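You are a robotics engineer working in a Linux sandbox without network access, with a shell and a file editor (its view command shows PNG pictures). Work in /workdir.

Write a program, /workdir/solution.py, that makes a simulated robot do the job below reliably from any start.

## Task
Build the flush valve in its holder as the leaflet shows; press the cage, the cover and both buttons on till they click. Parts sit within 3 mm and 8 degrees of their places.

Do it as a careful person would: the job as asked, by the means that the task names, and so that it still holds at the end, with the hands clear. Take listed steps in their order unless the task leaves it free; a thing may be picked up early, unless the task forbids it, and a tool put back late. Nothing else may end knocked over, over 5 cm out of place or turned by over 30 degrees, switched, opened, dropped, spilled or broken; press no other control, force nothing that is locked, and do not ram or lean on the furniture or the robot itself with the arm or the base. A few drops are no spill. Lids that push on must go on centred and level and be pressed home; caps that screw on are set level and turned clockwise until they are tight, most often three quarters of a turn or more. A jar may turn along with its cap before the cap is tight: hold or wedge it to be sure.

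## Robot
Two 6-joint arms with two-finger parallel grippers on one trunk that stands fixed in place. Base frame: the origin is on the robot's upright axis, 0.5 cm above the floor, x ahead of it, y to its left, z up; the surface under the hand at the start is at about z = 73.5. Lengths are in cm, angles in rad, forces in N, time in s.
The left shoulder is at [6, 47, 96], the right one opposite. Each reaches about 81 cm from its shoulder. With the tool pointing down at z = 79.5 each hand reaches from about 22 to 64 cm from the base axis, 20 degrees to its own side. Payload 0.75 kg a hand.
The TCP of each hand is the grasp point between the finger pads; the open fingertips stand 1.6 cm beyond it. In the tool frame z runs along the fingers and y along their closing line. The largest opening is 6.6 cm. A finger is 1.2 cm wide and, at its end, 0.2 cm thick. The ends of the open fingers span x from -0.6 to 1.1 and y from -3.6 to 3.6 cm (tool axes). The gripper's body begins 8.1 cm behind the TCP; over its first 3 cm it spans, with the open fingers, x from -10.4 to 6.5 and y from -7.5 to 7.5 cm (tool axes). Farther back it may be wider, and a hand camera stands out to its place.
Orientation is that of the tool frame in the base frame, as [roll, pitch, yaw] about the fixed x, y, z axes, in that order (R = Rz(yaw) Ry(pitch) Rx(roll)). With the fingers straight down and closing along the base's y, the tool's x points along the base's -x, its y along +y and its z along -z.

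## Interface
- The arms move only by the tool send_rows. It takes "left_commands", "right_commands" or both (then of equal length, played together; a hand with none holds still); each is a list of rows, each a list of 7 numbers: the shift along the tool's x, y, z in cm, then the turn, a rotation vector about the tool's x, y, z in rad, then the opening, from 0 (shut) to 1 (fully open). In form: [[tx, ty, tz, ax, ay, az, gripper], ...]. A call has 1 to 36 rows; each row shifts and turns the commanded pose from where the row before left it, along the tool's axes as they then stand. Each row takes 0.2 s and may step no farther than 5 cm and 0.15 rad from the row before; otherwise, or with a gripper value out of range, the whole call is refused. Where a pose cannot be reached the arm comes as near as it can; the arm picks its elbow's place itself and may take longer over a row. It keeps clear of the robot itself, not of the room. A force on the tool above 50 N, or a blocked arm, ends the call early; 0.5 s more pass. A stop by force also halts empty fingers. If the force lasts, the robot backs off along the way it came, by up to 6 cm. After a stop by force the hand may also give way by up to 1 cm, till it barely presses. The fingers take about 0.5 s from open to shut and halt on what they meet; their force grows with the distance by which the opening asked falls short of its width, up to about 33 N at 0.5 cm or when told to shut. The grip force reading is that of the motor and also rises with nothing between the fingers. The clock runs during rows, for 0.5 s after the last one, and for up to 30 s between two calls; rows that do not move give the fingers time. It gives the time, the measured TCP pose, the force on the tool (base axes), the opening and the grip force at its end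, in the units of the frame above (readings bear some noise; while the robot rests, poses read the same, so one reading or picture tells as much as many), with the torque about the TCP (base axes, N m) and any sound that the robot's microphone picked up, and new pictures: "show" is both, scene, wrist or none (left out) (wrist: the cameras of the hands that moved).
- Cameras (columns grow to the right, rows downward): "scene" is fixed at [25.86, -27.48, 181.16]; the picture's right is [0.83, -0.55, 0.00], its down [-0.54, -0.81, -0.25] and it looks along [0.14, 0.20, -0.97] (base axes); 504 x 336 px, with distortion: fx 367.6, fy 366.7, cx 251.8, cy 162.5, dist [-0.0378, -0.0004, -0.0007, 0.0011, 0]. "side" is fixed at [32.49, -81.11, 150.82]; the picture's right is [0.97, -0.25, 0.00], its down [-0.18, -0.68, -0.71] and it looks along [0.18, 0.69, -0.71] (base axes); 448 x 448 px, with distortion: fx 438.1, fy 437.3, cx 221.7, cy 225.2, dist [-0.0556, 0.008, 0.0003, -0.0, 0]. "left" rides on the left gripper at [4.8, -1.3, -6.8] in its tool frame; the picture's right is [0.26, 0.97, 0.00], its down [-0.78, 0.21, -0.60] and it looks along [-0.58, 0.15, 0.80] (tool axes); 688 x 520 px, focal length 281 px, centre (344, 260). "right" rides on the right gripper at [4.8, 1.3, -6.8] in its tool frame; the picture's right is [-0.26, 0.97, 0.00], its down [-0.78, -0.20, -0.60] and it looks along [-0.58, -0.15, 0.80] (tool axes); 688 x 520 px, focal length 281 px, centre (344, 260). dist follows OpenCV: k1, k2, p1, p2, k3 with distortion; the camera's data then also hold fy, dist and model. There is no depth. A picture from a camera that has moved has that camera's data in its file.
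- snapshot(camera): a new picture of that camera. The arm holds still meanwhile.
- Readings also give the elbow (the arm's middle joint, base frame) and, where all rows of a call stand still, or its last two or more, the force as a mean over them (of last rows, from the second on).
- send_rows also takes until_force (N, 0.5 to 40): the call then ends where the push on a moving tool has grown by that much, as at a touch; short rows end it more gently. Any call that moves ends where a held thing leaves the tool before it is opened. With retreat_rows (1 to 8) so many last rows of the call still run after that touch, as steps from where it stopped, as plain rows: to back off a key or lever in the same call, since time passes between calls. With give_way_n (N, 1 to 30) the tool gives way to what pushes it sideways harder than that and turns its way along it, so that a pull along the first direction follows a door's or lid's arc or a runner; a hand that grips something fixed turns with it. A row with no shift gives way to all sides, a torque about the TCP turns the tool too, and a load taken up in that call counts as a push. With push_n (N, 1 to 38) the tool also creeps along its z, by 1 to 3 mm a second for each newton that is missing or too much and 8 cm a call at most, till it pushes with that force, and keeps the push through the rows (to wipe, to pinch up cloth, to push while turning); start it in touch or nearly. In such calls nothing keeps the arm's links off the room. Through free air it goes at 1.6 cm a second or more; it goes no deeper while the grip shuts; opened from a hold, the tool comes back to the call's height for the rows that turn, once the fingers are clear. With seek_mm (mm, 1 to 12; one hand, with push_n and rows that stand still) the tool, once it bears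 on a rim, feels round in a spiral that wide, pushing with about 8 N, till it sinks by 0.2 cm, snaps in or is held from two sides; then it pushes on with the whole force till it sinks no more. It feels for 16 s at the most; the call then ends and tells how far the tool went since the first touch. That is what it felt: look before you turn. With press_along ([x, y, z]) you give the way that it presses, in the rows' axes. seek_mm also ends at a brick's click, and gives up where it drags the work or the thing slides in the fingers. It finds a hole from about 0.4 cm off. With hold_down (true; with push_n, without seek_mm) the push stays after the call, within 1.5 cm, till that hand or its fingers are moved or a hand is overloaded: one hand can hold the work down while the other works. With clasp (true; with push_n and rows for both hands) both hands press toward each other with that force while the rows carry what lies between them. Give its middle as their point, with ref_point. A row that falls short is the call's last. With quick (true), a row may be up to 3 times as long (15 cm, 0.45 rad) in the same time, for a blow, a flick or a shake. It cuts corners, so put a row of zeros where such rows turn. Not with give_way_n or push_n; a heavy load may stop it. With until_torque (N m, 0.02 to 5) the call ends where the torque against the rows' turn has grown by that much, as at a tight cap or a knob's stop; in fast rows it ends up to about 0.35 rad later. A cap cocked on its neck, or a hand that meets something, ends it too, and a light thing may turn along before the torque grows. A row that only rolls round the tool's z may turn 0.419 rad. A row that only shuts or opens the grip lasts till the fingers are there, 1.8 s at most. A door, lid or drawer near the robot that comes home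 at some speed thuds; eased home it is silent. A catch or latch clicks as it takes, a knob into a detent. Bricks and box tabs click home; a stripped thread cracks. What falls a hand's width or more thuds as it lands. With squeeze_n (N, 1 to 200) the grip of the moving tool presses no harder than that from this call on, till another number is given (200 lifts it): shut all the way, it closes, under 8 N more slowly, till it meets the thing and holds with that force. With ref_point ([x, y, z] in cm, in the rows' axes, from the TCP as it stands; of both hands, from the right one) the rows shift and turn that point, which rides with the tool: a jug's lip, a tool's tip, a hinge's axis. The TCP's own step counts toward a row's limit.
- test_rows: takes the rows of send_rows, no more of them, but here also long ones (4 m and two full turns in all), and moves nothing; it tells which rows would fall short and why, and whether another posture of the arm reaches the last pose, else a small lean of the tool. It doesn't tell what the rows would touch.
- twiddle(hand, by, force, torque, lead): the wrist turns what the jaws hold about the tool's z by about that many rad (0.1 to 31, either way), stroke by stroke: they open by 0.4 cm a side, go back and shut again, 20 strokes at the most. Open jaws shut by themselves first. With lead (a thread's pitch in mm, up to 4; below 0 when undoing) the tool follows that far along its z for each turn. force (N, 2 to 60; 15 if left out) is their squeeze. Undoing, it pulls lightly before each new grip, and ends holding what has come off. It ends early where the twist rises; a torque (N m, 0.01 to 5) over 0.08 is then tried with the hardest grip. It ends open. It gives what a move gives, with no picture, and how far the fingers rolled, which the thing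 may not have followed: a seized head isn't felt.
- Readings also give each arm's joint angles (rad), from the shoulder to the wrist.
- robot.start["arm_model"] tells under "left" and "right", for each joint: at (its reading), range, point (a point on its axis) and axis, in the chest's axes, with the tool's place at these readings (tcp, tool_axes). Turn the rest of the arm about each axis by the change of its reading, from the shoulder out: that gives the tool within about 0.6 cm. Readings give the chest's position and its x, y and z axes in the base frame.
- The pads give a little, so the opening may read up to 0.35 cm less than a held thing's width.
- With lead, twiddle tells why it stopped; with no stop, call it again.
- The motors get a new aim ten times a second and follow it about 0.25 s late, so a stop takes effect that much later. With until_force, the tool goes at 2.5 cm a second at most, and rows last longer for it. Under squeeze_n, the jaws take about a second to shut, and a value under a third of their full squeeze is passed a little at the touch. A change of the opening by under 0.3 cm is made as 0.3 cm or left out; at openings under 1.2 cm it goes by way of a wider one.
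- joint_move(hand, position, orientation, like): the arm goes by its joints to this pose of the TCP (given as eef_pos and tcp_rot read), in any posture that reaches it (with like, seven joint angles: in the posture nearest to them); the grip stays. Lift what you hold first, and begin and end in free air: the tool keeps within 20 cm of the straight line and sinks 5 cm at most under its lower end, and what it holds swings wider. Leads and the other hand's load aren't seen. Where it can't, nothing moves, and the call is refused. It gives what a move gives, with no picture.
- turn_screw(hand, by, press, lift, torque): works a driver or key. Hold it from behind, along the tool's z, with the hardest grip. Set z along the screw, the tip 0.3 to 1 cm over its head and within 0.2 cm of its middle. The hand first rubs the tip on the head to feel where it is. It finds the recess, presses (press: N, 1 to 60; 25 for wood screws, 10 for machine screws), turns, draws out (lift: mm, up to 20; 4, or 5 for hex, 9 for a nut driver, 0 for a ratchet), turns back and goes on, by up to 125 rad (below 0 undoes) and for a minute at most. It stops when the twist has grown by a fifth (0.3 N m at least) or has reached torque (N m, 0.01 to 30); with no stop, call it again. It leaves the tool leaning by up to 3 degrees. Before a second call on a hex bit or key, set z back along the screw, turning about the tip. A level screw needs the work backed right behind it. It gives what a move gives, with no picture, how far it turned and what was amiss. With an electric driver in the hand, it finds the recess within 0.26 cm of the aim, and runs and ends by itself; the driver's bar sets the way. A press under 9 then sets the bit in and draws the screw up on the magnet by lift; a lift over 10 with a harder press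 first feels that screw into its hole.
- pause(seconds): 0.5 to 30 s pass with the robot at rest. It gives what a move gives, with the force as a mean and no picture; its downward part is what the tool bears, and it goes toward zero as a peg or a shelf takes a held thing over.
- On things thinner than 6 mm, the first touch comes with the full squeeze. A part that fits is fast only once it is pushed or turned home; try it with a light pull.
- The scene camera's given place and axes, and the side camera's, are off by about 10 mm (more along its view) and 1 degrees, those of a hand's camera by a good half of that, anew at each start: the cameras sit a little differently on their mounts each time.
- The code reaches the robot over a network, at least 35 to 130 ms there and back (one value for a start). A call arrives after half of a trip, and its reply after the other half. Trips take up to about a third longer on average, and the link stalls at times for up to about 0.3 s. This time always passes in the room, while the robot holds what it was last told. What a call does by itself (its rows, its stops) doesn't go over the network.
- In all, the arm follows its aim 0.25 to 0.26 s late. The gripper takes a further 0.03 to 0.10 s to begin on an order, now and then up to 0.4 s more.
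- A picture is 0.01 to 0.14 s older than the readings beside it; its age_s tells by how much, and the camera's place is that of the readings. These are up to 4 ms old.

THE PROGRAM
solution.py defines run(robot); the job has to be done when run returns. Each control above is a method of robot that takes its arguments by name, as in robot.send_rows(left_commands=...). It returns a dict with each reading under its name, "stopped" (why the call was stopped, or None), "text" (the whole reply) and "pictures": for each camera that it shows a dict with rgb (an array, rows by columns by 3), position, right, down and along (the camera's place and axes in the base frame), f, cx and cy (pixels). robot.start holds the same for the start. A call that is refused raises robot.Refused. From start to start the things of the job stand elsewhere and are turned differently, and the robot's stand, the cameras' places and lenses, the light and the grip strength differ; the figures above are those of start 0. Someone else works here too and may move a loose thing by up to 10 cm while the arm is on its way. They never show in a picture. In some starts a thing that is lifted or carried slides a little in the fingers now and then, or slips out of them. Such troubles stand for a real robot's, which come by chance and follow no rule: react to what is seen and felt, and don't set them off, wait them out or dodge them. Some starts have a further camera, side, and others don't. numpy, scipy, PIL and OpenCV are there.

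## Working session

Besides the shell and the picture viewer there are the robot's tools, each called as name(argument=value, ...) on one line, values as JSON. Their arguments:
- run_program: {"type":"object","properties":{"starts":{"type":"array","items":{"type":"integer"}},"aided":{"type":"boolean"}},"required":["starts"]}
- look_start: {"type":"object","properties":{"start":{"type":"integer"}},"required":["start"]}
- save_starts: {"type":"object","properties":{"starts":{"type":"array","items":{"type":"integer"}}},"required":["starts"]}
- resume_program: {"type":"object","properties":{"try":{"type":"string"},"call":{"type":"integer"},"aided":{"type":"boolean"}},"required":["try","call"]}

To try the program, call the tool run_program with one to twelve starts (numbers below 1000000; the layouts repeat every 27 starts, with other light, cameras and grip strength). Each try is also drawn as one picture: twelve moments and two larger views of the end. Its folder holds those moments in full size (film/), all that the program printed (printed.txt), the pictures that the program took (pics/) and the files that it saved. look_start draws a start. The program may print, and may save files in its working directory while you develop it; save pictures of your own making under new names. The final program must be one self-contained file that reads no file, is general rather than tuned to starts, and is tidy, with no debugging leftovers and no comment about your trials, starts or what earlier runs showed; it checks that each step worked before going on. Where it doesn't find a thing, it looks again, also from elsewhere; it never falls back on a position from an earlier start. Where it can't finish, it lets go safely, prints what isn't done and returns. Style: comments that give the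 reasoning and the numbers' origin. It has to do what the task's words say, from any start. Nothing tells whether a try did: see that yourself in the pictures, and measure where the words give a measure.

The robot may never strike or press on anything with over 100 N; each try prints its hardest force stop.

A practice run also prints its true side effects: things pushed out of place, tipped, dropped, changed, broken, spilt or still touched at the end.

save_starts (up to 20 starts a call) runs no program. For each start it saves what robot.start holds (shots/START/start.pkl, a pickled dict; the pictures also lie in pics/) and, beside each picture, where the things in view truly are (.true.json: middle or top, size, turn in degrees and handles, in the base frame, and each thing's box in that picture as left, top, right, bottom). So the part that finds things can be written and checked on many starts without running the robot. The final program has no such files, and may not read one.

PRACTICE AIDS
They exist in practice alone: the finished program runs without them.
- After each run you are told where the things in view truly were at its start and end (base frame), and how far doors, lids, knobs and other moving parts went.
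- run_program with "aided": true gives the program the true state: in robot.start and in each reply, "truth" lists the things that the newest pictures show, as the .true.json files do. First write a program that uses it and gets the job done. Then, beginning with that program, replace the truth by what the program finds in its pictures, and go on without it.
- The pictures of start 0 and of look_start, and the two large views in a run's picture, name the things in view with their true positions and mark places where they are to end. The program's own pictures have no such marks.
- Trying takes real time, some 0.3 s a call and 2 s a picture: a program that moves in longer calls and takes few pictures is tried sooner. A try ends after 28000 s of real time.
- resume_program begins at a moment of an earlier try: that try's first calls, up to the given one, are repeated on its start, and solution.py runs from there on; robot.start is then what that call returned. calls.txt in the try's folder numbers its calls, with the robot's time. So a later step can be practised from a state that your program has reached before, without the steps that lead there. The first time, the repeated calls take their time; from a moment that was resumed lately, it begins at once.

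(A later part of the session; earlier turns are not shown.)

run_program(starts=[491,492,493,494,495,496,497,498,499,500,501,502], aided=true)

```text
start 491: the program ran to its end; ended at 964 s after 610 calls; force stops 0; side effects: none; picture: runs/050_start491/film.png
truly, at the start (base frame, cm): tank gasket middle [56.8, 21.6, 74.7], turned 14.0 degrees; valve seat middle [32.3, 39.0, 80.1], turned 69.0 degrees; valve seal middle [55.7, 52.3, 74.8], turned 98.0 degrees; lift tube middle [50.4, 30.4, 77.9], turned 2.0 degrees; green float middle [57.5, 6.6, 75.2], turned -32.0 degrees; blue float middle [39.9, 24.8, 75.6], turned -47.0 degrees; overflow pipe middle [66.3, -11.6, 80.2], turned -102.0 degrees; overflow funnel middle [49.7, -32.9, 75.6], turned -31.0 degrees; valve cage middle [48.9, -14.2, 76.8], turned 20.0 degrees; top cover middle [25.1, -0.9, 75.4], turned -21.0 degrees; big button middle [45.8, -3.5, 74.9], turned -134.0 degrees; small button middle [63.7, -3.6, 74.9], turned 124.0 degrees; valve leaflet middle [76.9, 21.4, 86.8], turned -92.0 degrees
truly, at the end (base frame, cm): tank gasket middle [47.2, 9.4, 78.1], turned 20.0 degrees; valve seat middle [47.5, 7.4, 82.2], turned -83.0 degrees; valve seal middle [47.2, 9.4, 80.2], turned 33.0 degrees; lift tube middle [47.3, 9.3, 83.7], turned 68.0 degrees; green float middle [47.3, 9.4, 82.2], turned -43.0 degrees; blue float middle [47.3, 9.4, 84.6], turned -78.0 degrees; overflow pipe middle [47.8, 4.2, 85.1], turned -1.0 degrees; overflow funnel middle [47.9, 4.2, 91.3], turned -32.0 degrees; valve cage middle [47.2, 9.3, 83.6], turned -128.0 degrees; top cover middle [47.5, 7.3, 88.6], turned -83.0 degrees; big button middle [47.1, 10.3, 89.8], turned 98.0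 degrees; small button middle [47.4, 8.1, 89.8], turned -83.0 degrees
DROP tube
tube: it has left the fingers
DROP cage
cage: it has left the fingers
DROP big button
big button: it has left the fingers
The valve is built.
610 sim 963.60 real 1572.72 pictures 214

start 492: the program ran to its end; ended at 1161 s after 736 calls; force stops 0; side effects: none; picture: runs/050_start492/film.png
truly, at the start (base frame, cm): tank gasket middle [52.1, 10.6, 74.3], turned -83.0 degrees; valve seat middle [42.9, 29.8, 79.5], turned -5.0 degrees; valve seal middle [59.5, 33.1, 74.4], turned 74.0 degrees; lift tube middle [41.7, 1.2, 77.4], turned 75.0 degrees; green float middle [58.2, -21.7, 74.8], turned -49.0 degrees; blue float middle [66.6, 30.4, 75.2], turned 135.0 degrees; overflow pipe middle [47.4, -34.6, 79.7], turned -87.0 degrees; overflow funnel middle [32.8, -22.4, 75.2], turned 50.0 degrees; valve cage middle [64.0, -33.1, 76.3], turned 144.0 degrees; top cover middle [27.1, -31.5, 75.0], turned 96.0 degrees; big button middle [45.4, -44.2, 74.5], turned -164.0 degrees; small button middle [38.9, -16.4, 74.5], turned -166.0 degrees
truly, at the end (base frame, cm): tank gasket middle [49.8, -4.2, 77.6], turned -69.0 degrees; valve seat middle [49.7, -6.1, 81.6], turned -96.0 degrees; valve seal middle [49.8, -4.2, 79.6], turned 95.0 degrees; lift tube middle [49.9, -4.2, 83.0], turned 68.0 degrees; green float middle [49.9, -4.3, 81.6], turned 38.0 degrees; blue float middle [49.9, -4.2, 83.9], turned 41.0 degrees; overflow pipe middle [49.4, -9.2, 84.4], turned -97.0 degrees; overflow funnel middle [49.4, -9.1, 90.4], turned -45.0 degrees; valve cage middle [49.9, -4.2, 82.9], turned -51.0 degrees; top cover middle [49.7, -6.2, 87.8], turned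 -96.0 degrees; big button middle [50.0, -3.3, 88.9], turned -97.0 degrees; small button middle [49.7, -5.5, 88.9], turned -98.0 degrees
DROP tube
tube: it has left the fingers
DROP big button
big button: it has left the fingers
DROP small button
small button: it has left the fingers
The valve is built.
736 sim 1160.70 real 2199.10 pictures 246

start 493: the program ran to its end; ended at 962 s after 654 calls; force stops 0; side effects: none; picture: runs/050_start493/film.png
truly, at the start (base frame, cm): tank gasket middle [27.8, 3.5, 74.2], turned 164.0 degrees; valve seat middle [47.8, 27.7, 79.6], turned 72.0 degrees; valve seal middle [42.5, -13.9, 74.3], turned -110.0 degrees; lift tube middle [37.2, 41.6, 77.4], turned -145.0 degrees; green float middle [66.9, 28.4, 74.7], turned -149.0 degrees; blue float middle [37.3, 9.9, 75.1], turned -1.0 degrees; overflow pipe middle [49.4, -11.8, 79.8], turned -54.0 degrees; overflow funnel middle [54.5, -41.4, 75.1], turned 122.0 degrees; valve cage middle [57.8, -10.2, 76.3], turned 116.0 degrees; top cover middle [31.4, -28.0, 74.9], turned -37.0 degrees; big button middle [38.8, -1.1, 74.4], turned -130.0 degrees; small button middle [48.5, -17.0, 74.4], turned 5.0 degrees
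truly, at the end (base frame, cm): tank gasket middle [48.3, 2.4, 77.6], turned -75.0 degrees; valve seat middle [48.4, 0.3, 81.8], turned -88.0 degrees; valve seal middle [48.2, 2.3, 79.7], turned 3.0 degrees; lift tube middle [48.3, 2.3, 83.4], turned -111.0 degrees; green float middle [48.2, 2.3, 81.9], turned 162.0 degrees; blue float middle [48.3, 2.2, 84.3], turned 64.0 degrees; overflow pipe middle [48.5, -2.9, 84.7], turned 45.0 degrees; overflow funnel middle [48.4, -2.8, 91.0], turned -156.0 degrees; valve cage middle [48.3, 2.3, 83.2], turned -132.0 degrees; top cover middle [48.4, 0.2, 88.3], turned -88.0 degrees; big button middle [48.3, 3.3, 89.4], turned -88.0 degrees; small button middle [48.3, 1.0, 89.4], turned 93.0 degrees
DROP cover
cover: it has left the fingers
DROP big button
big button: it has left the fingers
DROP small button
small button: it has left the fingers
The valve is built.
654 sim 962.10 real 1805.93 pictures 226

start 494: the program ran to its end; ended at 1186 s after 776 calls; force stops 0; side effects: none; picture: runs/050_start494/film.png
truly, at the start (base frame, cm): tank gasket middle [30.6, -2.2, 75.1], turned 46.0 degrees; valve seat middle [42.3, 3.5, 80.2], turned -93.0 degrees; valve seal middle [43.5, 29.1, 75.2], turned 126.0 degrees; lift tube middle [50.1, 26.2, 78.1], turned 167.0 degrees; green float middle [56.9, 20.2, 75.6], turned 12.0 degrees; blue float middle [70.4, 34.0, 76.0], turned 29.0 degrees; overflow pipe middle [46.6, -27.9, 80.4], turned -117.0 degrees; overflow funnel middle [63.8, -5.2, 76.0], turned 139.0 degrees; valve cage middle [58.2, -16.0, 77.1], turned 125.0 degrees; top cover middle [63.5, -38.7, 75.7], turned -73.0 degrees; big button middle [43.4, -15.0, 75.3], turned 46.0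 degrees; small button middle [39.2, -8.0, 75.3], turned -40.0 degrees
truly, at the end (base frame, cm): tank gasket middle [49.7, 1.4, 78.3], turned -23.0 degrees; valve seat middle [49.9, -0.5, 82.2], turned -85.0 degrees; valve seal middle [49.7, 1.4, 80.3], turned 124.0 degrees; lift tube middle [49.7, 1.4, 83.6], turned 119.0 degrees; green float middle [49.7, 1.4, 82.2], turned -85.0 degrees; blue float middle [49.6, 1.3, 84.4], turned -99.0 degrees; overflow pipe middle [50.2, -3.4, 84.9], turned -141.0 degrees; overflow funnel middle [50.2, -3.5, 90.8], turned 166.0 degrees; valve cage middle [49.7, 1.4, 83.5], turned -129.0 degrees; top cover middle [49.9, -0.6, 88.2], turned -84.0 degrees; big button middle [49.7, 2.3, 89.3], turned 98.0 degrees; small button middle [49.9, 0.2, 89.3], turned -85.0 degrees
DROP tube
tube: it has left the fingers
DROP pipe
pipe: it has left the fingers
DROP small button
small button: it has left the fingers
The valve is built.
776 sim 1186.40 real 2566.42 pictures 266

start 495: the program ran to its end; ended at 943 s after 627 calls; force stops 0; side effects: none; picture: runs/050_start495/film.png
truly, at the start (base frame, cm): tank gasket middle [33.7, 2.5, 73.5], turned -141.0 degrees; valve seat middle [39.9, 18.3, 78.7], turned 88.0 degrees; valve seal middle [61.4, 11.1, 73.6], turned -33.0 degrees; lift tube middle [54.1, 32.6, 76.6], turned -2.0 degrees; green float middle [64.7, 41.3, 74.0], turned -57.0 degrees; blue float middle [63.2, 25.0, 74.4], turned 10.0 degrees; overflow pipe middle [51.6, -22.9, 78.9], turned -92.0 degrees; overflow funnel middle [27.2, -12.1, 74.4], turned 110.0 degrees; valve cage middle [53.0, -14.2, 75.5], turned 35.0 degrees; top cover middle [45.0, -14.3, 74.1], turned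 -83.0 degrees; big button middle [43.6, 7.6, 73.7], turned -15.0 degrees; small button middle [62.5, -11.1, 73.7], turned -115.0 degrees
truly, at the end (base frame, cm): tank gasket middle [52.9, 3.5, 76.8], turned 130.0 degrees; valve seat middle [52.9, 1.5, 80.9], turned -89.0 degrees; valve seal middle [52.8, 3.5, 78.9], turned -61.0 degrees; lift tube middle [52.9, 3.5, 82.3], turned -173.0 degrees; green float middle [52.9, 3.4, 80.9], turned -119.0 degrees; blue float middle [52.9, 3.5, 83.2], turned -26.0 degrees; overflow pipe middle [53.0, -1.6, 83.7], turned -122.0 degrees; overflow funnel middle [53.0, -1.6, 89.8], turned 38.0 degrees; valve cage middle [52.9, 3.5, 82.2], turned -133.0 degrees; top cover middle [52.9, 1.4, 87.1], turned -90.0 degrees; big button middle [52.9, 4.4, 88.3], turned -90.0 degrees; small button middle [52.9, 2.2, 88.3], turned 90.0 degrees
DROP pipe
pipe: it has left the fingers
DROP cover
cover: it has left the fingers
DROP small button
small button: it has left the fingers
The valve is built.
627 sim 943.00 real 1993.12 pictures 225

start 496: the program ran to its end; ended at 1147 s after 735 calls; force stops 0; side effects: none; picture: runs/050_start496/film.png
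truly, at the start (base frame, cm): tank gasket middle [53.1, 17.9, 74.8], turned -178.0 degrees; valve seat middle [34.2, 15.4, 80.3], turned -152.0 degrees; valve seal middle [63.0, 36.0, 74.9], turned -24.0 degrees; lift tube middle [49.6, 28.6, 78.1], turned 56.0 degrees; green float middle [36.1, 5.4, 75.3], turned 43.0 degrees; blue float middle [40.4, 26.9, 75.7], turned 168.0 degrees; overflow pipe middle [45.0, -24.7, 80.5], turned -119.0 degrees; overflow funnel middle [58.9, 0.7, 75.7], turned -168.0 degrees; valve cage middle [62.6, -12.7, 76.9], turned 158.0 degrees; top cover middle [53.3, -27.4, 75.4], turned -90.0 degrees; big button middle [47.8, -12.9, 75.0], turned -34.0 degrees; small button middle [53.9, -13.7, 75.0], turned -74.0 degrees
truly, at the end (base frame, cm): tank gasket middle [47.8, 1.7, 78.3], turned 118.0 degrees; valve seat middle [47.9, -0.4, 82.5], turned -88.0 degrees; valve seal middle [47.8, 1.7, 80.5], turned -28.0 degrees; lift tube middle [47.8, 1.7, 84.1], turned 0.0 degrees; green float middle [47.8, 1.7, 82.6], turned 9.0 degrees; blue float middle [47.7, 1.7, 85.0], turned 95.0 degrees; overflow pipe middle [48.0, -3.6, 85.5], turned -116.0 degrees; overflow funnel middle [47.9, -3.6, 92.0], turned -106.0 degrees; valve cage middle [47.8, 1.7, 84.0], turned -134.0 degrees; top cover middle [47.9, -0.5, 89.2], turned -88.0 degrees; big button middle [47.8, 2.6, 90.3], turned -87.0 degrees; small button middle [47.9, 0.3, 90.3], turned 93.0 degrees
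DROP tube
tube: it has left the fingers
DROP small button
small button: it has left the fingers
small button: no grip reaches it
small button: no grip reaches it
The valve is built.
735 sim 1146.70 real 2094.83 pictures 243

start 497: the program ran to its end; ended at 1381 s after 825 calls; force stops 0; side effects: none; picture: runs/050_start497/film.png
truly, at the start (base frame, cm): tank gasket middle [35.0, 3.4, 73.6], turned 116.0 degrees; valve seat middle [57.1, 27.5, 78.9], turned 19.0 degrees; valve seal middle [66.8, 10.7, 73.7], turned 119.0 degrees; lift tube middle [45.7, 29.1, 76.7], turned 147.0 degrees; green float middle [59.7, 41.5, 74.1], turned 62.0 degrees; blue float middle [43.8, 39.3, 74.5], turned 100.0 degrees; overflow pipe middle [57.7, -12.4, 79.1], turned -102.0 degrees; overflow funnel middle [53.6, -6.2, 74.5], turned 2.0 degrees; valve cage middle [44.4, -10.2, 75.7], turned 74.0 degrees; top cover middle [48.4, -20.4, 74.3], turned -6.0 degrees; big button middle [58.9, -17.5, 73.8], turned 74.0 degrees; small button middle [67.9, -34.8, 73.8], turned 62.0 degrees
truly, at the end (base frame, cm): tank gasket middle [49.0, 10.2, 76.9], turned 117.0 degrees; valve seat middle [49.1, 8.3, 81.0], turned -86.0 degrees; valve seal middle [48.9, 10.2, 79.0], turned 85.0 degrees; lift tube middle [48.9, 10.2, 82.5], turned -176.0 degrees; green float middle [48.9, 10.2, 81.0], turned 45.0 degrees; blue float middle [48.9, 10.2, 83.3], turned -145.0 degrees; overflow pipe middle [49.3, 5.2, 83.8], turned -94.0 degrees; overflow funnel middle [49.1, 5.3, 89.9], turned 27.0 degrees; valve cage middle [49.0, 10.2, 82.4], turned -130.0 degrees; top cover middle [49.1, 8.1, 87.3], turned -87.0 degrees; big button middle [48.9, 11.1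, 88.4], turned 94.0 degrees; small button middle [49.0, 8.9, 88.4], turned -89.0 degrees
DROP cage
cage: it has left the fingers
DROP pipe
pipe: it has left the fingers
DROP small button
small button: it has left the fingers
small button: the left arm fell short (out of reach)
small button: it isn't between the fingers
The valve is built.
825 sim 1380.50 real 2285.18 pictures 289

start 498: the program ran to its end; ended at 1047 s after 668 calls; force stops 0; side effects: none; picture: runs/050_start498/film.png
truly, at the start (base frame, cm): tank gasket middle [34.8, 34.9, 73.7], turned -27.0 degrees; valve seat middle [44.6, 16.0, 78.8], turned 11.0 degrees; valve seal middle [64.7, 8.8, 73.8], turned -128.0 degrees; lift tube middle [51.5, 39.7, 76.7], turned -165.0 degrees; green float middle [43.6, -0.4, 74.2], turned 5.0 degrees; blue float middle [48.5, 24.6, 74.6], turned 101.0 degrees; overflow pipe middle [62.2, -13.9, 78.9], turned -104.0 degrees; overflow funnel middle [37.7, -15.0, 74.6], turned -109.0 degrees; valve cage middle [34.1, 6.4, 75.7], turned 59.0 degrees; top cover middle [51.2, -20.5, 74.3], turned -46.0 degrees; big button middle [54.3, -31.7, 73.9], turned -11.0 degrees; small button middle [60.2, -31.1, 73.9], turned 73.0 degrees
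truly, at the end (base frame, cm): tank gasket middle [50.9, 8.2, 76.9], turned 116.0 degrees; valve seat middle [51.1, 6.3, 80.8], turned -86.0 degrees; valve seal middle [50.9, 8.2, 78.9], turned -177.0 degrees; lift tube middle [50.9, 8.1, 82.2], turned 34.0 degrees; green float middle [50.9, 8.1, 80.8], turned 8.0 degrees; blue float middle [50.9, 8.1, 83.0], turned -22.0 degrees; overflow pipe middle [51.3, 3.4, 83.5], turned -11.0 degrees; overflow funnel middle [51.3, 3.4, 89.3], turned -170.0 degrees; valve cage middle [50.9, 8.2, 82.1], turned 52.0 degrees; top cover middle [51.1, 6.2, 86.8], turned -86.0 degrees; big button middle [50.9, 9.0, 87.9], turned 92.0 degrees; small button middle [51.0, 6.9, 87.9], turned 93.0 degrees
gasket: it isn't between the fingers
seal: the left arm fell short (stopped in row 8 (left hand): the held thing left the tool; the commanded pose is now the measured one)
DROP tube
tube: it has left the fingers
DROP cage
cage: it has left the fingers
DROP big button
big button: it has left the fingers
The valve is built.
668 sim 1047.20 real 2002.91 pictures 227

start 499: the program ran to its end; ended at 627 s after 402 calls; force stops 0; side effects: none; picture: runs/050_start499/film.png
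truly, at the start (base frame, cm): tank gasket middle [54.4, 18.9, 73.8], turned 29.0 degrees; valve seat middle [39.9, 37.8, 79.0], turned 147.0 degrees; valve seal middle [35.5, 22.0, 73.9], turned -23.0 degrees; lift tube middle [60.3, 6.4, 76.9], turned -16.0 degrees; green float middle [64.6, 32.9, 74.3], turned 117.0 degrees; blue float middle [63.9, 19.7, 74.7], turned -8.0 degrees; overflow pipe middle [41.9, -17.0, 79.2], turned -124.0 degrees; overflow funnel middle [47.8, -28.3, 74.7], turned -160.0 degrees; valve cage middle [55.9, -3.2, 75.8], turned -25.0 degrees; top cover middle [32.0, 6.0, 74.5], turned -63.0 degrees; big button middle [59.6, -17.3, 74.0], turned 98.0 degrees; small button middle [29.3, -4.6, 74.0], turned -154.0 degrees
truly, at the end (base frame, cm): tank gasket middle [48.1, 5.4, 77.1], turned 20.0 degrees; valve seat middle [48.0, 3.4, 81.1], turned -92.0 degrees; valve seal middle [48.1, 5.3, 79.2], turned -2.0 degrees; lift tube middle [48.1, 5.3, 82.5], turned -35.0 degrees; green float middle [48.1, 5.2, 81.1], turned 43.0 degrees; blue float middle [48.1, 5.2, 83.4], turned -66.0 degrees; overflow pipe middle [41.9, -17.0, 79.2], turned -124.0 degrees; overflow funnel middle [47.8, -28.3, 74.7], turned -160.0 degrees; valve cage middle [75.8, -17.5, 75.8], turned 10.0 degrees; top cover middle [32.0, 6.0, 74.5], turned -63.0 degrees; big button middle [59.6, -17.3, 74.0], turned 98.0 degrees; small button middle [29.3, -4.6, 74.0], turned -154.0 degrees
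cage: the right arm fell short (stopped in row 9 (right hand): the held thing left the tool; the commanded pose is now the measured one)
cage: no grip reaches it
cage: no grip reaches it
cage: no grip reaches it
cage: no grip reaches it
cage: no grip reaches it
cage: no grip reaches it
cage: no grip reaches it
cage: no grip reaches it
cage: no grip reaches it
cage: no grip reaches it
cage: no grip reaches it
cage: no grip reaches it
cage: no grip reaches it
cage: no grip reaches it
Not fitted: cage, pipe, cover, funnel, big button, small button
402 sim 626.50 real 1110.70 pictures 158

start 500: the program ran to its end; ended at 1063 s after 703 calls; force stops 0; side effects: none; picture: runs/050_start500/film.png
truly, at the start (base frame, cm): tank gasket middle [47.3, 20.6, 74.3], turned 43.0 degrees; valve seat middle [55.3, 38.5, 79.6], turned 18.0 degrees; valve seal middle [41.6, 48.7, 74.4], turned -78.0 degrees; lift tube middle [30.2, 18.0, 77.4], turned -71.0 degrees; green float middle [34.8, 8.7, 74.8], turned 17.0 degrees; blue float middle [55.6, 11.3, 75.2], turned 19.0 degrees; overflow pipe middle [53.2, -14.9, 79.7], turned -67.0 degrees; overflow funnel middle [44.1, -34.0, 75.2], turned 65.0 degrees; valve cage middle [62.4, -24.3, 76.4], turned 27.0 degrees; top cover middle [41.6, -11.0, 75.0], turned -5.0 degrees; big button middle [19.6, -10.5, 74.5], turned 141.0 degrees; small button middle [29.5, -17.2, 74.5], turned 82.0 degrees
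truly, at the end (base frame, cm): tank gasket middle [47.5, 9.7, 77.6], turned -23.0 degrees; valve seat middle [47.4, 7.7, 81.7], turned -92.0 degrees; valve seal middle [47.4, 9.6, 79.7], turned -82.0 degrees; lift tube middle [47.5, 9.6, 83.1], turned -142.0 degrees; green float middle [47.5, 9.6, 81.7], turned -6.0 degrees; blue float middle [47.5, 9.7, 84.0], turned -5.0 degrees; overflow pipe middle [47.3, 4.6, 84.5], turned -87.0 degrees; overflow funnel middle [47.3, 4.7, 90.6], turned 147.0 degrees; valve cage middle [47.5, 9.6, 83.0], turned -137.0 degrees; top cover middle [47.4, 7.6, 87.9], turned -93.0 degrees; big button middle [47.5, 10.5, 89.0], turned 88.0 degrees; small button middle [47.4, 8.4, 89.0], turned 88.0 degrees
DROP tube
tube: it has left the fingers
DROP pipe
pipe: it has left the fingers
DROP small button
small button: it has left the fingers
The valve is built.
703 sim 1063.20 real 1886.33 pictures 243

start 501: the program ran to its end; ended at 1613 s after 1022 calls; force stops 0; side effects: none; picture: runs/050_start501/film.png
truly, at the start (base frame, cm): tank gasket middle [62.0, 16.0, 74.7], turned -55.0 degrees; valve seat middle [56.4, 43.4, 79.7], turned 138.0 degrees; valve seal middle [44.5, 58.7, 74.8], turned 18.0 degrees; lift tube middle [49.8, 29.9, 77.7], turned -8.0 degrees; green float middle [39.2, 50.7, 75.2], turned 123.0 degrees; blue float middle [44.4, 37.4, 75.6], turned 112.0 degrees; overflow pipe middle [52.9, 1.4, 79.9], turned -62.0 degrees; overflow funnel middle [51.6, -22.5, 75.6], turned 32.0 degrees; valve cage middle [30.9, 19.6, 76.7], turned 144.0 degrees; top cover middle [37.0, -10.4, 75.3], turned -102.0 degrees; big button middle [66.3, -28.4, 74.9], turned 18.0 degrees; small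 button middle [40.7, 2.9, 74.9], turned -126.0 degrees
truly, at the end (base frame, cm): tank gasket middle [49.8, 15.7, 77.9], turned -105.0 degrees; valve seat middle [50.0, 13.8, 81.8], turned -83.0 degrees; valve seal middle [49.8, 15.7, 79.9], turned -35.0 degrees; lift tube middle [49.7, 15.6, 83.2], turned -147.0 degrees; green float middle [49.7, 15.7, 81.8], turned -9.0 degrees; blue float middle [49.8, 15.6, 84.0], turned 33.0 degrees; overflow pipe middle [50.4, 10.8, 84.5], turned 10.0 degrees; overflow funnel middle [50.4, 10.8, 90.3], turned -19.0 degrees; valve cage middle [49.8, 15.7, 83.1], turned -129.0 degrees; top cover middle [50.0, 13.7, 87.8], turned -82.0 degrees; big button middle [49.6, 16.5, 88.9], turned -83.0 degrees; small button middle [49.7, 13.1, 88.8], turned 111.0 degrees
DROP big button
big button: it has left the fingers
DROP small button
small button: it has left the fingers
small button: the fingers missed it
small button: it is on the valve
small button: 'Fit' object has no attribute 'information'
small button: no grip reaches it
small button: no grip reaches it
small button: no grip reaches it
small button: no grip reaches it
small button: no grip reaches it
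small button: no grip reaches it
small button: no grip reaches it
small button: no grip reaches it
small button: no grip reaches it
Not fitted: small button
1022 sim 1612.50 real 3178.68 pictures 376

start 502: the program ran to its end; ended at 1442 s after 985 calls; force stops 0; side effects: none; picture: runs/050_start502/film.png
truly, at the start (base frame, cm): tank gasket middle [34.0, 29.2, 74.1], turned 155.0 degrees; valve seat middle [32.8, 11.9, 79.4], turned -47.0 degrees; valve seal middle [68.6, 30.9, 74.2], turned 160.0 degrees; lift tube middle [55.9, 31.6, 77.2], turned -7.0 degrees; green float middle [45.7, 19.2, 74.6], turned -164.0 degrees; blue float middle [41.4, 36.1, 75.0], turned -157.0 degrees; overflow pipe middle [67.5, -17.1, 79.6], turned -54.0 degrees; overflow funnel middle [49.2, -8.5, 75.0], turned 4.0 degrees; valve cage middle [60.5, -41.4, 76.2], turned 120.0 degrees; top cover middle [41.1, -32.3, 74.8], turned 161.0 degrees; big button middle [48.3, -19.8, 74.3], turned -110.0 degrees; small button middle [40.1, -15.0, 74.3], turned -6.0 degrees
truly, at the end (base frame, cm): tank gasket middle [47.3, 5.4, 77.4], turned 22.0 degrees; valve seat middle [47.6, 3.5, 81.5], turned -84.0 degrees; valve seal middle [47.3, 5.4, 79.6], turned 123.0 degrees; lift tube middle [47.4, 5.4, 83.0], turned 13.0 degrees; green float middle [47.4, 5.4, 81.6], turned 175.0 degrees; blue float middle [47.4, 5.3, 83.9], turned 148.0 degrees; overflow pipe middle [48.0, 0.4, 84.3], turned 3.0 degrees; overflow funnel middle [48.0, 0.3, 90.4], turned -47.0 degrees; valve cage middle [47.4, 5.4, 82.9], turned -129.0 degrees; top cover middle [47.6, 3.4, 87.8], turned -83.0 degrees; big button middle [47.3, 6.3, 88.9], turned -83.0 degrees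; small button middle [47.5, 4.1, 88.9], turned -84.0 degrees
gasket: it isn't between the fingers
DROP cage
cage: it has left the fingers
DROP big button
big button: it has left the fingers
big button: it doesn't go in
DROP small button
small button: it has left the fingers
small button: it seems to have locked a little off its place
small button: it seems to have locked a little off its place
Not fitted: small button
985 sim 1442.20 real 3030.99 pictures 322
```

```bash
cd /workdir && ls && wc -l src/*.py && grep -n "information" src/*.py | head -30
```

```text
bak
dev
pics
runs
shots
solution.py
src
start0
   129 src/a_math.py
   167 src/b_shape.py
   229 src/c_view.py
   118 src/d_robot.py
   190 src/e_parts.py
   159 src/f_world.py
   371 src/g_sight.py
   362 src/h_plan.py
   247 src/i_arm.py
    82 src/j_scout.py
   275 src/k_fit.py
   361 src/l_job.py
  2690 total
src/c_view.py:165:            self.information = J.T @ (J * weight[:, None])
src/c_view.py:166:            self.step = self.step + np.linalg.solve(self.information + stiffness,
src/f_world.py:131:        self.cov -= reach @ np.linalg.solve(np.eye(7) + fit.information @ (J @ reach + fit.slack),
src/f_world.py:132:                                            fit.information) @ reach.T
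src/g_sight.py:369:        fit.pull = np.linalg.solve(np.eye(7) + fit.information @ (J @ world.cov @ J.T + fit.slack),
src/g_sight.py:370:                                   fit.information @ fit.step + fit.pull)
```

```bash
cd /workdir && cat src/c_view.py
```

```text
from b_shape import *  #DEV


# ---------------------------------------------------------------------------
# Pictures, and the edges that a solid should show in them.
# ---------------------------------------------------------------------------
# Brightness and two colour differences, from red, green and blue.
OPPONENT = np.array([[1 / 3, 1 / 3, 1 / 3], [0.5, -0.5, 0.0], [0.29, 0.29, -0.58]], np.float32)
# The kind of colour that lies behind an outline; only the sense of the step to it is used.
BACKDROP = (120, 102, 86)


def muted(hue):
    """Cameras differ most in how strong a strong colour comes out, so those are all made alike."""
    return unit(hue) * 0.7 * np.tanh(length(hue) / 0.7)[..., None]


class Picture:
    """One picture with its lens and its gradients."""

    def __init__(self, data):
        self.rgb = np.ascontiguousarray(data["rgb"])
        self.f, self.centre = data["f"], np.array([data["cx"], data["cy"]])
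        if "dist" in data:
            lens = np.array([[self.f, 0, data["cx"]], [0, data["fy"], data["cy"]], [0, 0, 1]])
            ideal = lens.copy()
            ideal[1, 1] = self.f
            self.rgb = cv2.undistort(self.rgb, lens, np.array(data["dist"], float), None, ideal)
        self.size = np.array(self.rgb.shape[1::-1])
        self.given = frame(data["position"], Rotation.from_matrix(
            np.array([data["right"], data["down"], data["along"]]).T).as_matrix())
        image = cv2.GaussianBlur(self.rgb.astype(np.float32) @ OPPONENT.T, (0, 0), 0.7)
        self.gradients = [cv2.Scharr(image, -1, *axis, scale=1 / 32) for axis in ((1, 0), (0, 1))]
        # Most of a picture is plain, so the median gradient measures its grain.
        self.grain = 0.5 + 2.5 * float(np.median(np.abs(self.gradients[0][::3, ::3, 0])))

    def project(self, points):
        return points[..., :2] / np.maximum(points[..., 2:], 1e-3) * self.f + self.centre

    def rays(self, pixels):
        return np.c_[(pixels - self.centre) / self.f, np.ones(len(pixels))]

    def holds(self, pixels, border=3):
        return np.all((pixels > border) & (pixels < self.size - 1 - border), axis=-1)

    def strength(self, edges, pixels):
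        """How strongly each expected edge shows at each of some pixels near it (edges x pixels x 2)."""
        pixels = pixels.astype(np.float32)
        normal = edges.normal.astype(np.float32)
        step = sum(cv2.remap(g, pixels, None, cv2.INTER_LINEAR) * normal[:, k, None, None]
                   for k, g in enumerate(self.gradients))
        signed = np.einsum("ijk,ik->ij", step, edges.contrast)
        return np.maximum(signed, -signed * edges.either_way[:, None])


def first_hit(solids, rays):
    """Casts rays from a camera at solids (shape, pose in the camera, scale)."""
    reach, which = np.full(len(rays), np.inf), np.full(len(rays), -1)
    normal = np.zeros((len(rays), 3))
    for k, (shape, T, scale) in enumerate(solids):
        t, n = shape.cast(inverse(T)[:3, 3] / scale, rays @ T[:3, :3] / scale)
        closer = t < reach
        reach[closer], which[closer], normal[closer] = t[closer], k, n[closer] @ T[:3, :3].T
    return reach, which, normal


class Edges:
    """The edge samples of one solid that a camera can see, with the contrast to expect."""

    def __init__(self, picture, solid, solids, up, most=400):
        shape, T, scale = solid
        local, along, out, keep = shape.edges(inverse(T)[:3, 3] / scale)
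        point = apply(T, local * scale)
        keep &= (point[:, 2] > 1.5) & picture.holds(picture.project(point))
        index = np.flatnonzero(keep)
        index = index[np.linspace(0, len(index) - 1, min(len(index), 2 * most)).astype(int)]
        # A sample lifted 0.2 mm off its edge is in view if nothing lies before it.
        lifted = apply(T, (local[index] + 0.02 * out[index]) * scale)
        index = index[first_hit(solids, lifted)[0] > 0.998]
        point = point[index]
        pixel = picture.project(point)
        run = (picture.project(point + 0.01 * along[index] @ T[:3, :3].T) - pixel) / 0.01
        normal = unit(run)[:, ::-1] * (1, -1)
        # The faces 1.5 px to either side tell the colour step. Light comes from above:
        # upright walls are about 0.4 darker in log brightness than level faces.
        colours = np.array([s[0].colour for s in solids] + [np.log(BACKDROP)])
        shiny = np.array([s[0].shiny for s in solids] + [False])
        reach, which, face = (a.reshape(2, len(index), *a.shape[1:]) for a in first_hit(
            solids, picture.rays(np.r_[pixel + 1.5 * normal, pixel - 1.5 * normal])))
        shade = np.where(which < 0, 0, 0.4 * (face @ up - 1))
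        colour = (colours[which] + shade[..., None]) @ OPPONENT.T
        step = colour[0] - colour[1]
        tinted = length(step[:, 1:]) > 0.3
        either_way = ~tinted & ((np.abs(step[:, 0]) < 0.3) | shiny[which].any(0))
        step[:, 0] = np.where(either_way, np.copysign(0.4, step[:, 0]), step[:, 0] * np.where(tinted, 0.4, 1))
        # Creases inside one smooth face (where two pieces of the model meet) don't show.
        with np.errstate(invalid="ignore"):
            seen = ((which[0] != which[1]) | (np.sum(face[0] * face[1], 1) < 0.9)
                    | (np.abs(reach[0] - reach[1]) > 0.5) | shape.shiny)
        self.index, self.local, self.pixel = index[seen], local[index[seen]], pixel[seen]
        self.normal = normal[seen]
        self.contrast = unit(step[seen]).astype(np.float32)
        self.either_way = either_way[seen].astype(np.float32)
        # Samples closer together than 3 px see the same pixels and share their say.
        self.weight = np.minimum(1, length(run[seen]) * shape.spacing / 3)

    def match(self, picture, pixel, span):
        """For each sample, the way along its normal to the likeliest edge, and how clear that is."""
        steps = np.arange(-int(span) - 2, int(span) + 3)
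        strength = picture.strength(self, pixel[:, None] + steps[:, None] * self.normal[:, None])
        before, here, after = strength[:, :-2], strength[:, 1:-1], strength[:, 2:]
        peak = (here >= before) & (here > after) & (here > 0)
        way = steps[1:-1] + np.where(peak, (after - before) / (2 * (2 * here - before - after) + 1e-9), 0)
        merit = np.where(peak, np.sqrt(np.abs(here)), 0) * np.exp(-(way / span) ** 2)
        best = np.arange(len(pixel)), merit.argmax(1)
        return way[best], peak[best] * here[best] ** 2 / (here[best] ** 2 + picture.grain ** 2)

    def shift_scores(self, picture, span, stride=1.5):
        """The share of the edges found when all are shifted alike, over a square of shifts."""
        steps = np.arange(-int(span / stride), int(span / stride) + 1) * stride
        shifts = np.stack(np.meshgrid(steps, steps), -1).reshape(-1, 2)
        strength = np.maximum(picture.strength(self, self.pixel[:, None] + shifts), 0)
        score = self.weight @ (strength / (strength + 2 * picture.grain)) / self.weight.sum()
        return shifts, score


def pixel_motion(picture, T, local):
    """How the pixels of a solid's points move with a nudge of its pose (points x 2 x 6)."""
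    point = apply(T, local)
    lens = np.zeros((len(point), 2, 3))
    lens[:, 0, 0] = lens[:, 1, 1] = 1
    lens[:, :, 2] = -point[:, :2] / point[:, 2:]
    shift = (lens * (picture.f / point[:, 2, None, None])) @ T[:3, :3]
    return np.concatenate([shift, np.cross(local[:, None], shift)], 2)


class Fit:
    """Lays a solid's edges on those in a picture.

    The seven unknowns are a nudge of its pose and a change of its scale; prior is their
    covariance. amount tells how much edge is in view, support which share of it was found.
    """

    def __init__(self, picture, solid, others, up, prior, step=np.zeros(7)):
        self.picture, self.solid, self.others, self.up = picture, solid, others, up
        self.step, self.support, self.surprise = step, 0.0, 0.0
        if not self._trace():
            return
        # Shadows and blur shift an outline by some 0.3 px, and fatten or thin it
        # by as much, which looks like a change of scale.
        shift = 0.3 * length(solid[1][:3, 3]) / picture.f
        self.slack = np.diag(np.r_[[shift] * 3, [0.3 * DEG] * 3, 0.002 + 0.3 / self.edges.pixel.std(0).sum()] ** 2)
        prior = prior + self.slack
        stiffness = np.linalg.inv(prior)
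        span = self._shift(prior)
        rounds = 4 + int(3 * np.log(span / 2))
        for k, span in enumerate(np.maximum(span * 0.72 ** np.arange(rounds), 2)):
            if k % 3 == 1 and not self._trace():
                return
            pixel, motion = self._pixels()
            way, clear = self.edges.match(picture, pixel, span)
            J = np.einsum("ij,ijk->ik", self.edges.normal, motion)
            # A match is trusted to a third of the span that was searched, strays less.
            weight = clear * self.edges.weight / ((span / 3) ** 2 + way ** 2)
            self.information = J.T @ (J * weight[:, None])
            self.step = self.step + np.linalg.solve(self.information + stiffness,
                                                    J.T @ (weight * way) - stiffness @ self.step)
        say = self.edges.weight * (1 - 0.5 * self.edges.either_way)
        self.found = np.sqrt(clear) * np.exp(-(way / 1.3) ** 2)
        self.support = say @ self.found / say.sum()
        self.pull = stiffness @ self.step
        self.surprise = np.sqrt(self.step @ self.pull)

    @property
    def placed(self):
        shape, T, scale = self.solid
        return shape, T @ nudge(self.step), scale + self.step[6]

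    @property
    def merit(self):
        return self.support - 0.004 * self.surprise ** 2

    @property
    def detail(self):
        """A bonus on merit for telling poses apart: a part's plain side fits a picture of its other side, too."""
        return 0.15 * np.log1p(self.amount * self.support)

    @property
    def credit(self):
        """The merit, or nothing if the solid has come to lie on a look-alike, or on pixels of another hue."""
        shape, T, _ = self.placed
        twins = [apply(P, other.middle) for other, P, _ in self.others if np.all(other.colour == shape.colour)]
        # Even side by side, the two buttons' middles are 1.9 cm apart.
        if self.merit <= 0 or any(length(apply(T, shape.middle) - twin) < 1.2 for twin in twins):
            return 0.0
        pixel = self.edges.pixel
        grid = np.stack(np.meshgrid(*np.linspace(pixel.min(0), pixel.max(0), 16).T), -1).reshape(-1, 2)
        columns, rows = grid[first_hit([self.placed] + self.others, self.picture.rays(grid))[1] == 0].astype(int).T
        hues = muted(np.log(self.picture.rgb[rows, columns] + 8.0) @ OPPONENT[1:].T)
        # Its own pixels are off by up to 0.3, grey ones from a strong colour by 0.45 or more.
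        alien = len(hues) and length(np.median(hues, 0) - muted(OPPONENT[1:] @ shape.colour)) > 0.4
        return 0.0 if alien else self.merit

    def _trace(self):
        self.edges = Edges(self.picture, self.placed, [self.placed] + self.others, self.up)
        self.amount = self.edges.weight.sum()
        return self.amount > 12

    def _pixels(self):
        _, T, scale = self.placed
        local = self.edges.local
        motion = pixel_motion(self.picture, T, local * scale)
        return (self.picture.project(apply(T, local * scale)),
                np.concatenate([motion, motion[..., :3] @ local[..., None]], 2))

    def _shift(self, prior):
        """Slides the whole outline to where it fits best; gives the span that is left to search."""
        motion = self._pixels()[1]
        mean = motion.mean(0)
        doubt = mean @ prior @ mean.T + np.eye(2)
        span = min(3 * np.sqrt(doubt.diagonal().max()), 45)
        if span > 4:
            shifts, score = self.edges.shift_scores(self.picture, span)
            score -= 0.005 * np.sum(shifts @ np.linalg.inv(doubt) * shifts, 1)
            gain = prior @ mean.T @ np.linalg.inv(doubt)
            self.step = self.step + gain @ shifts[score.argmax()]
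            prior = prior - gain @ mean @ prior
        J = np.einsum("ij,ijk->ik", self.edges.normal, motion)
        return np.clip(2.5 * np.sqrt(np.mean(np.sum(J @ prior * J, 1))), 2.5, 50)
```

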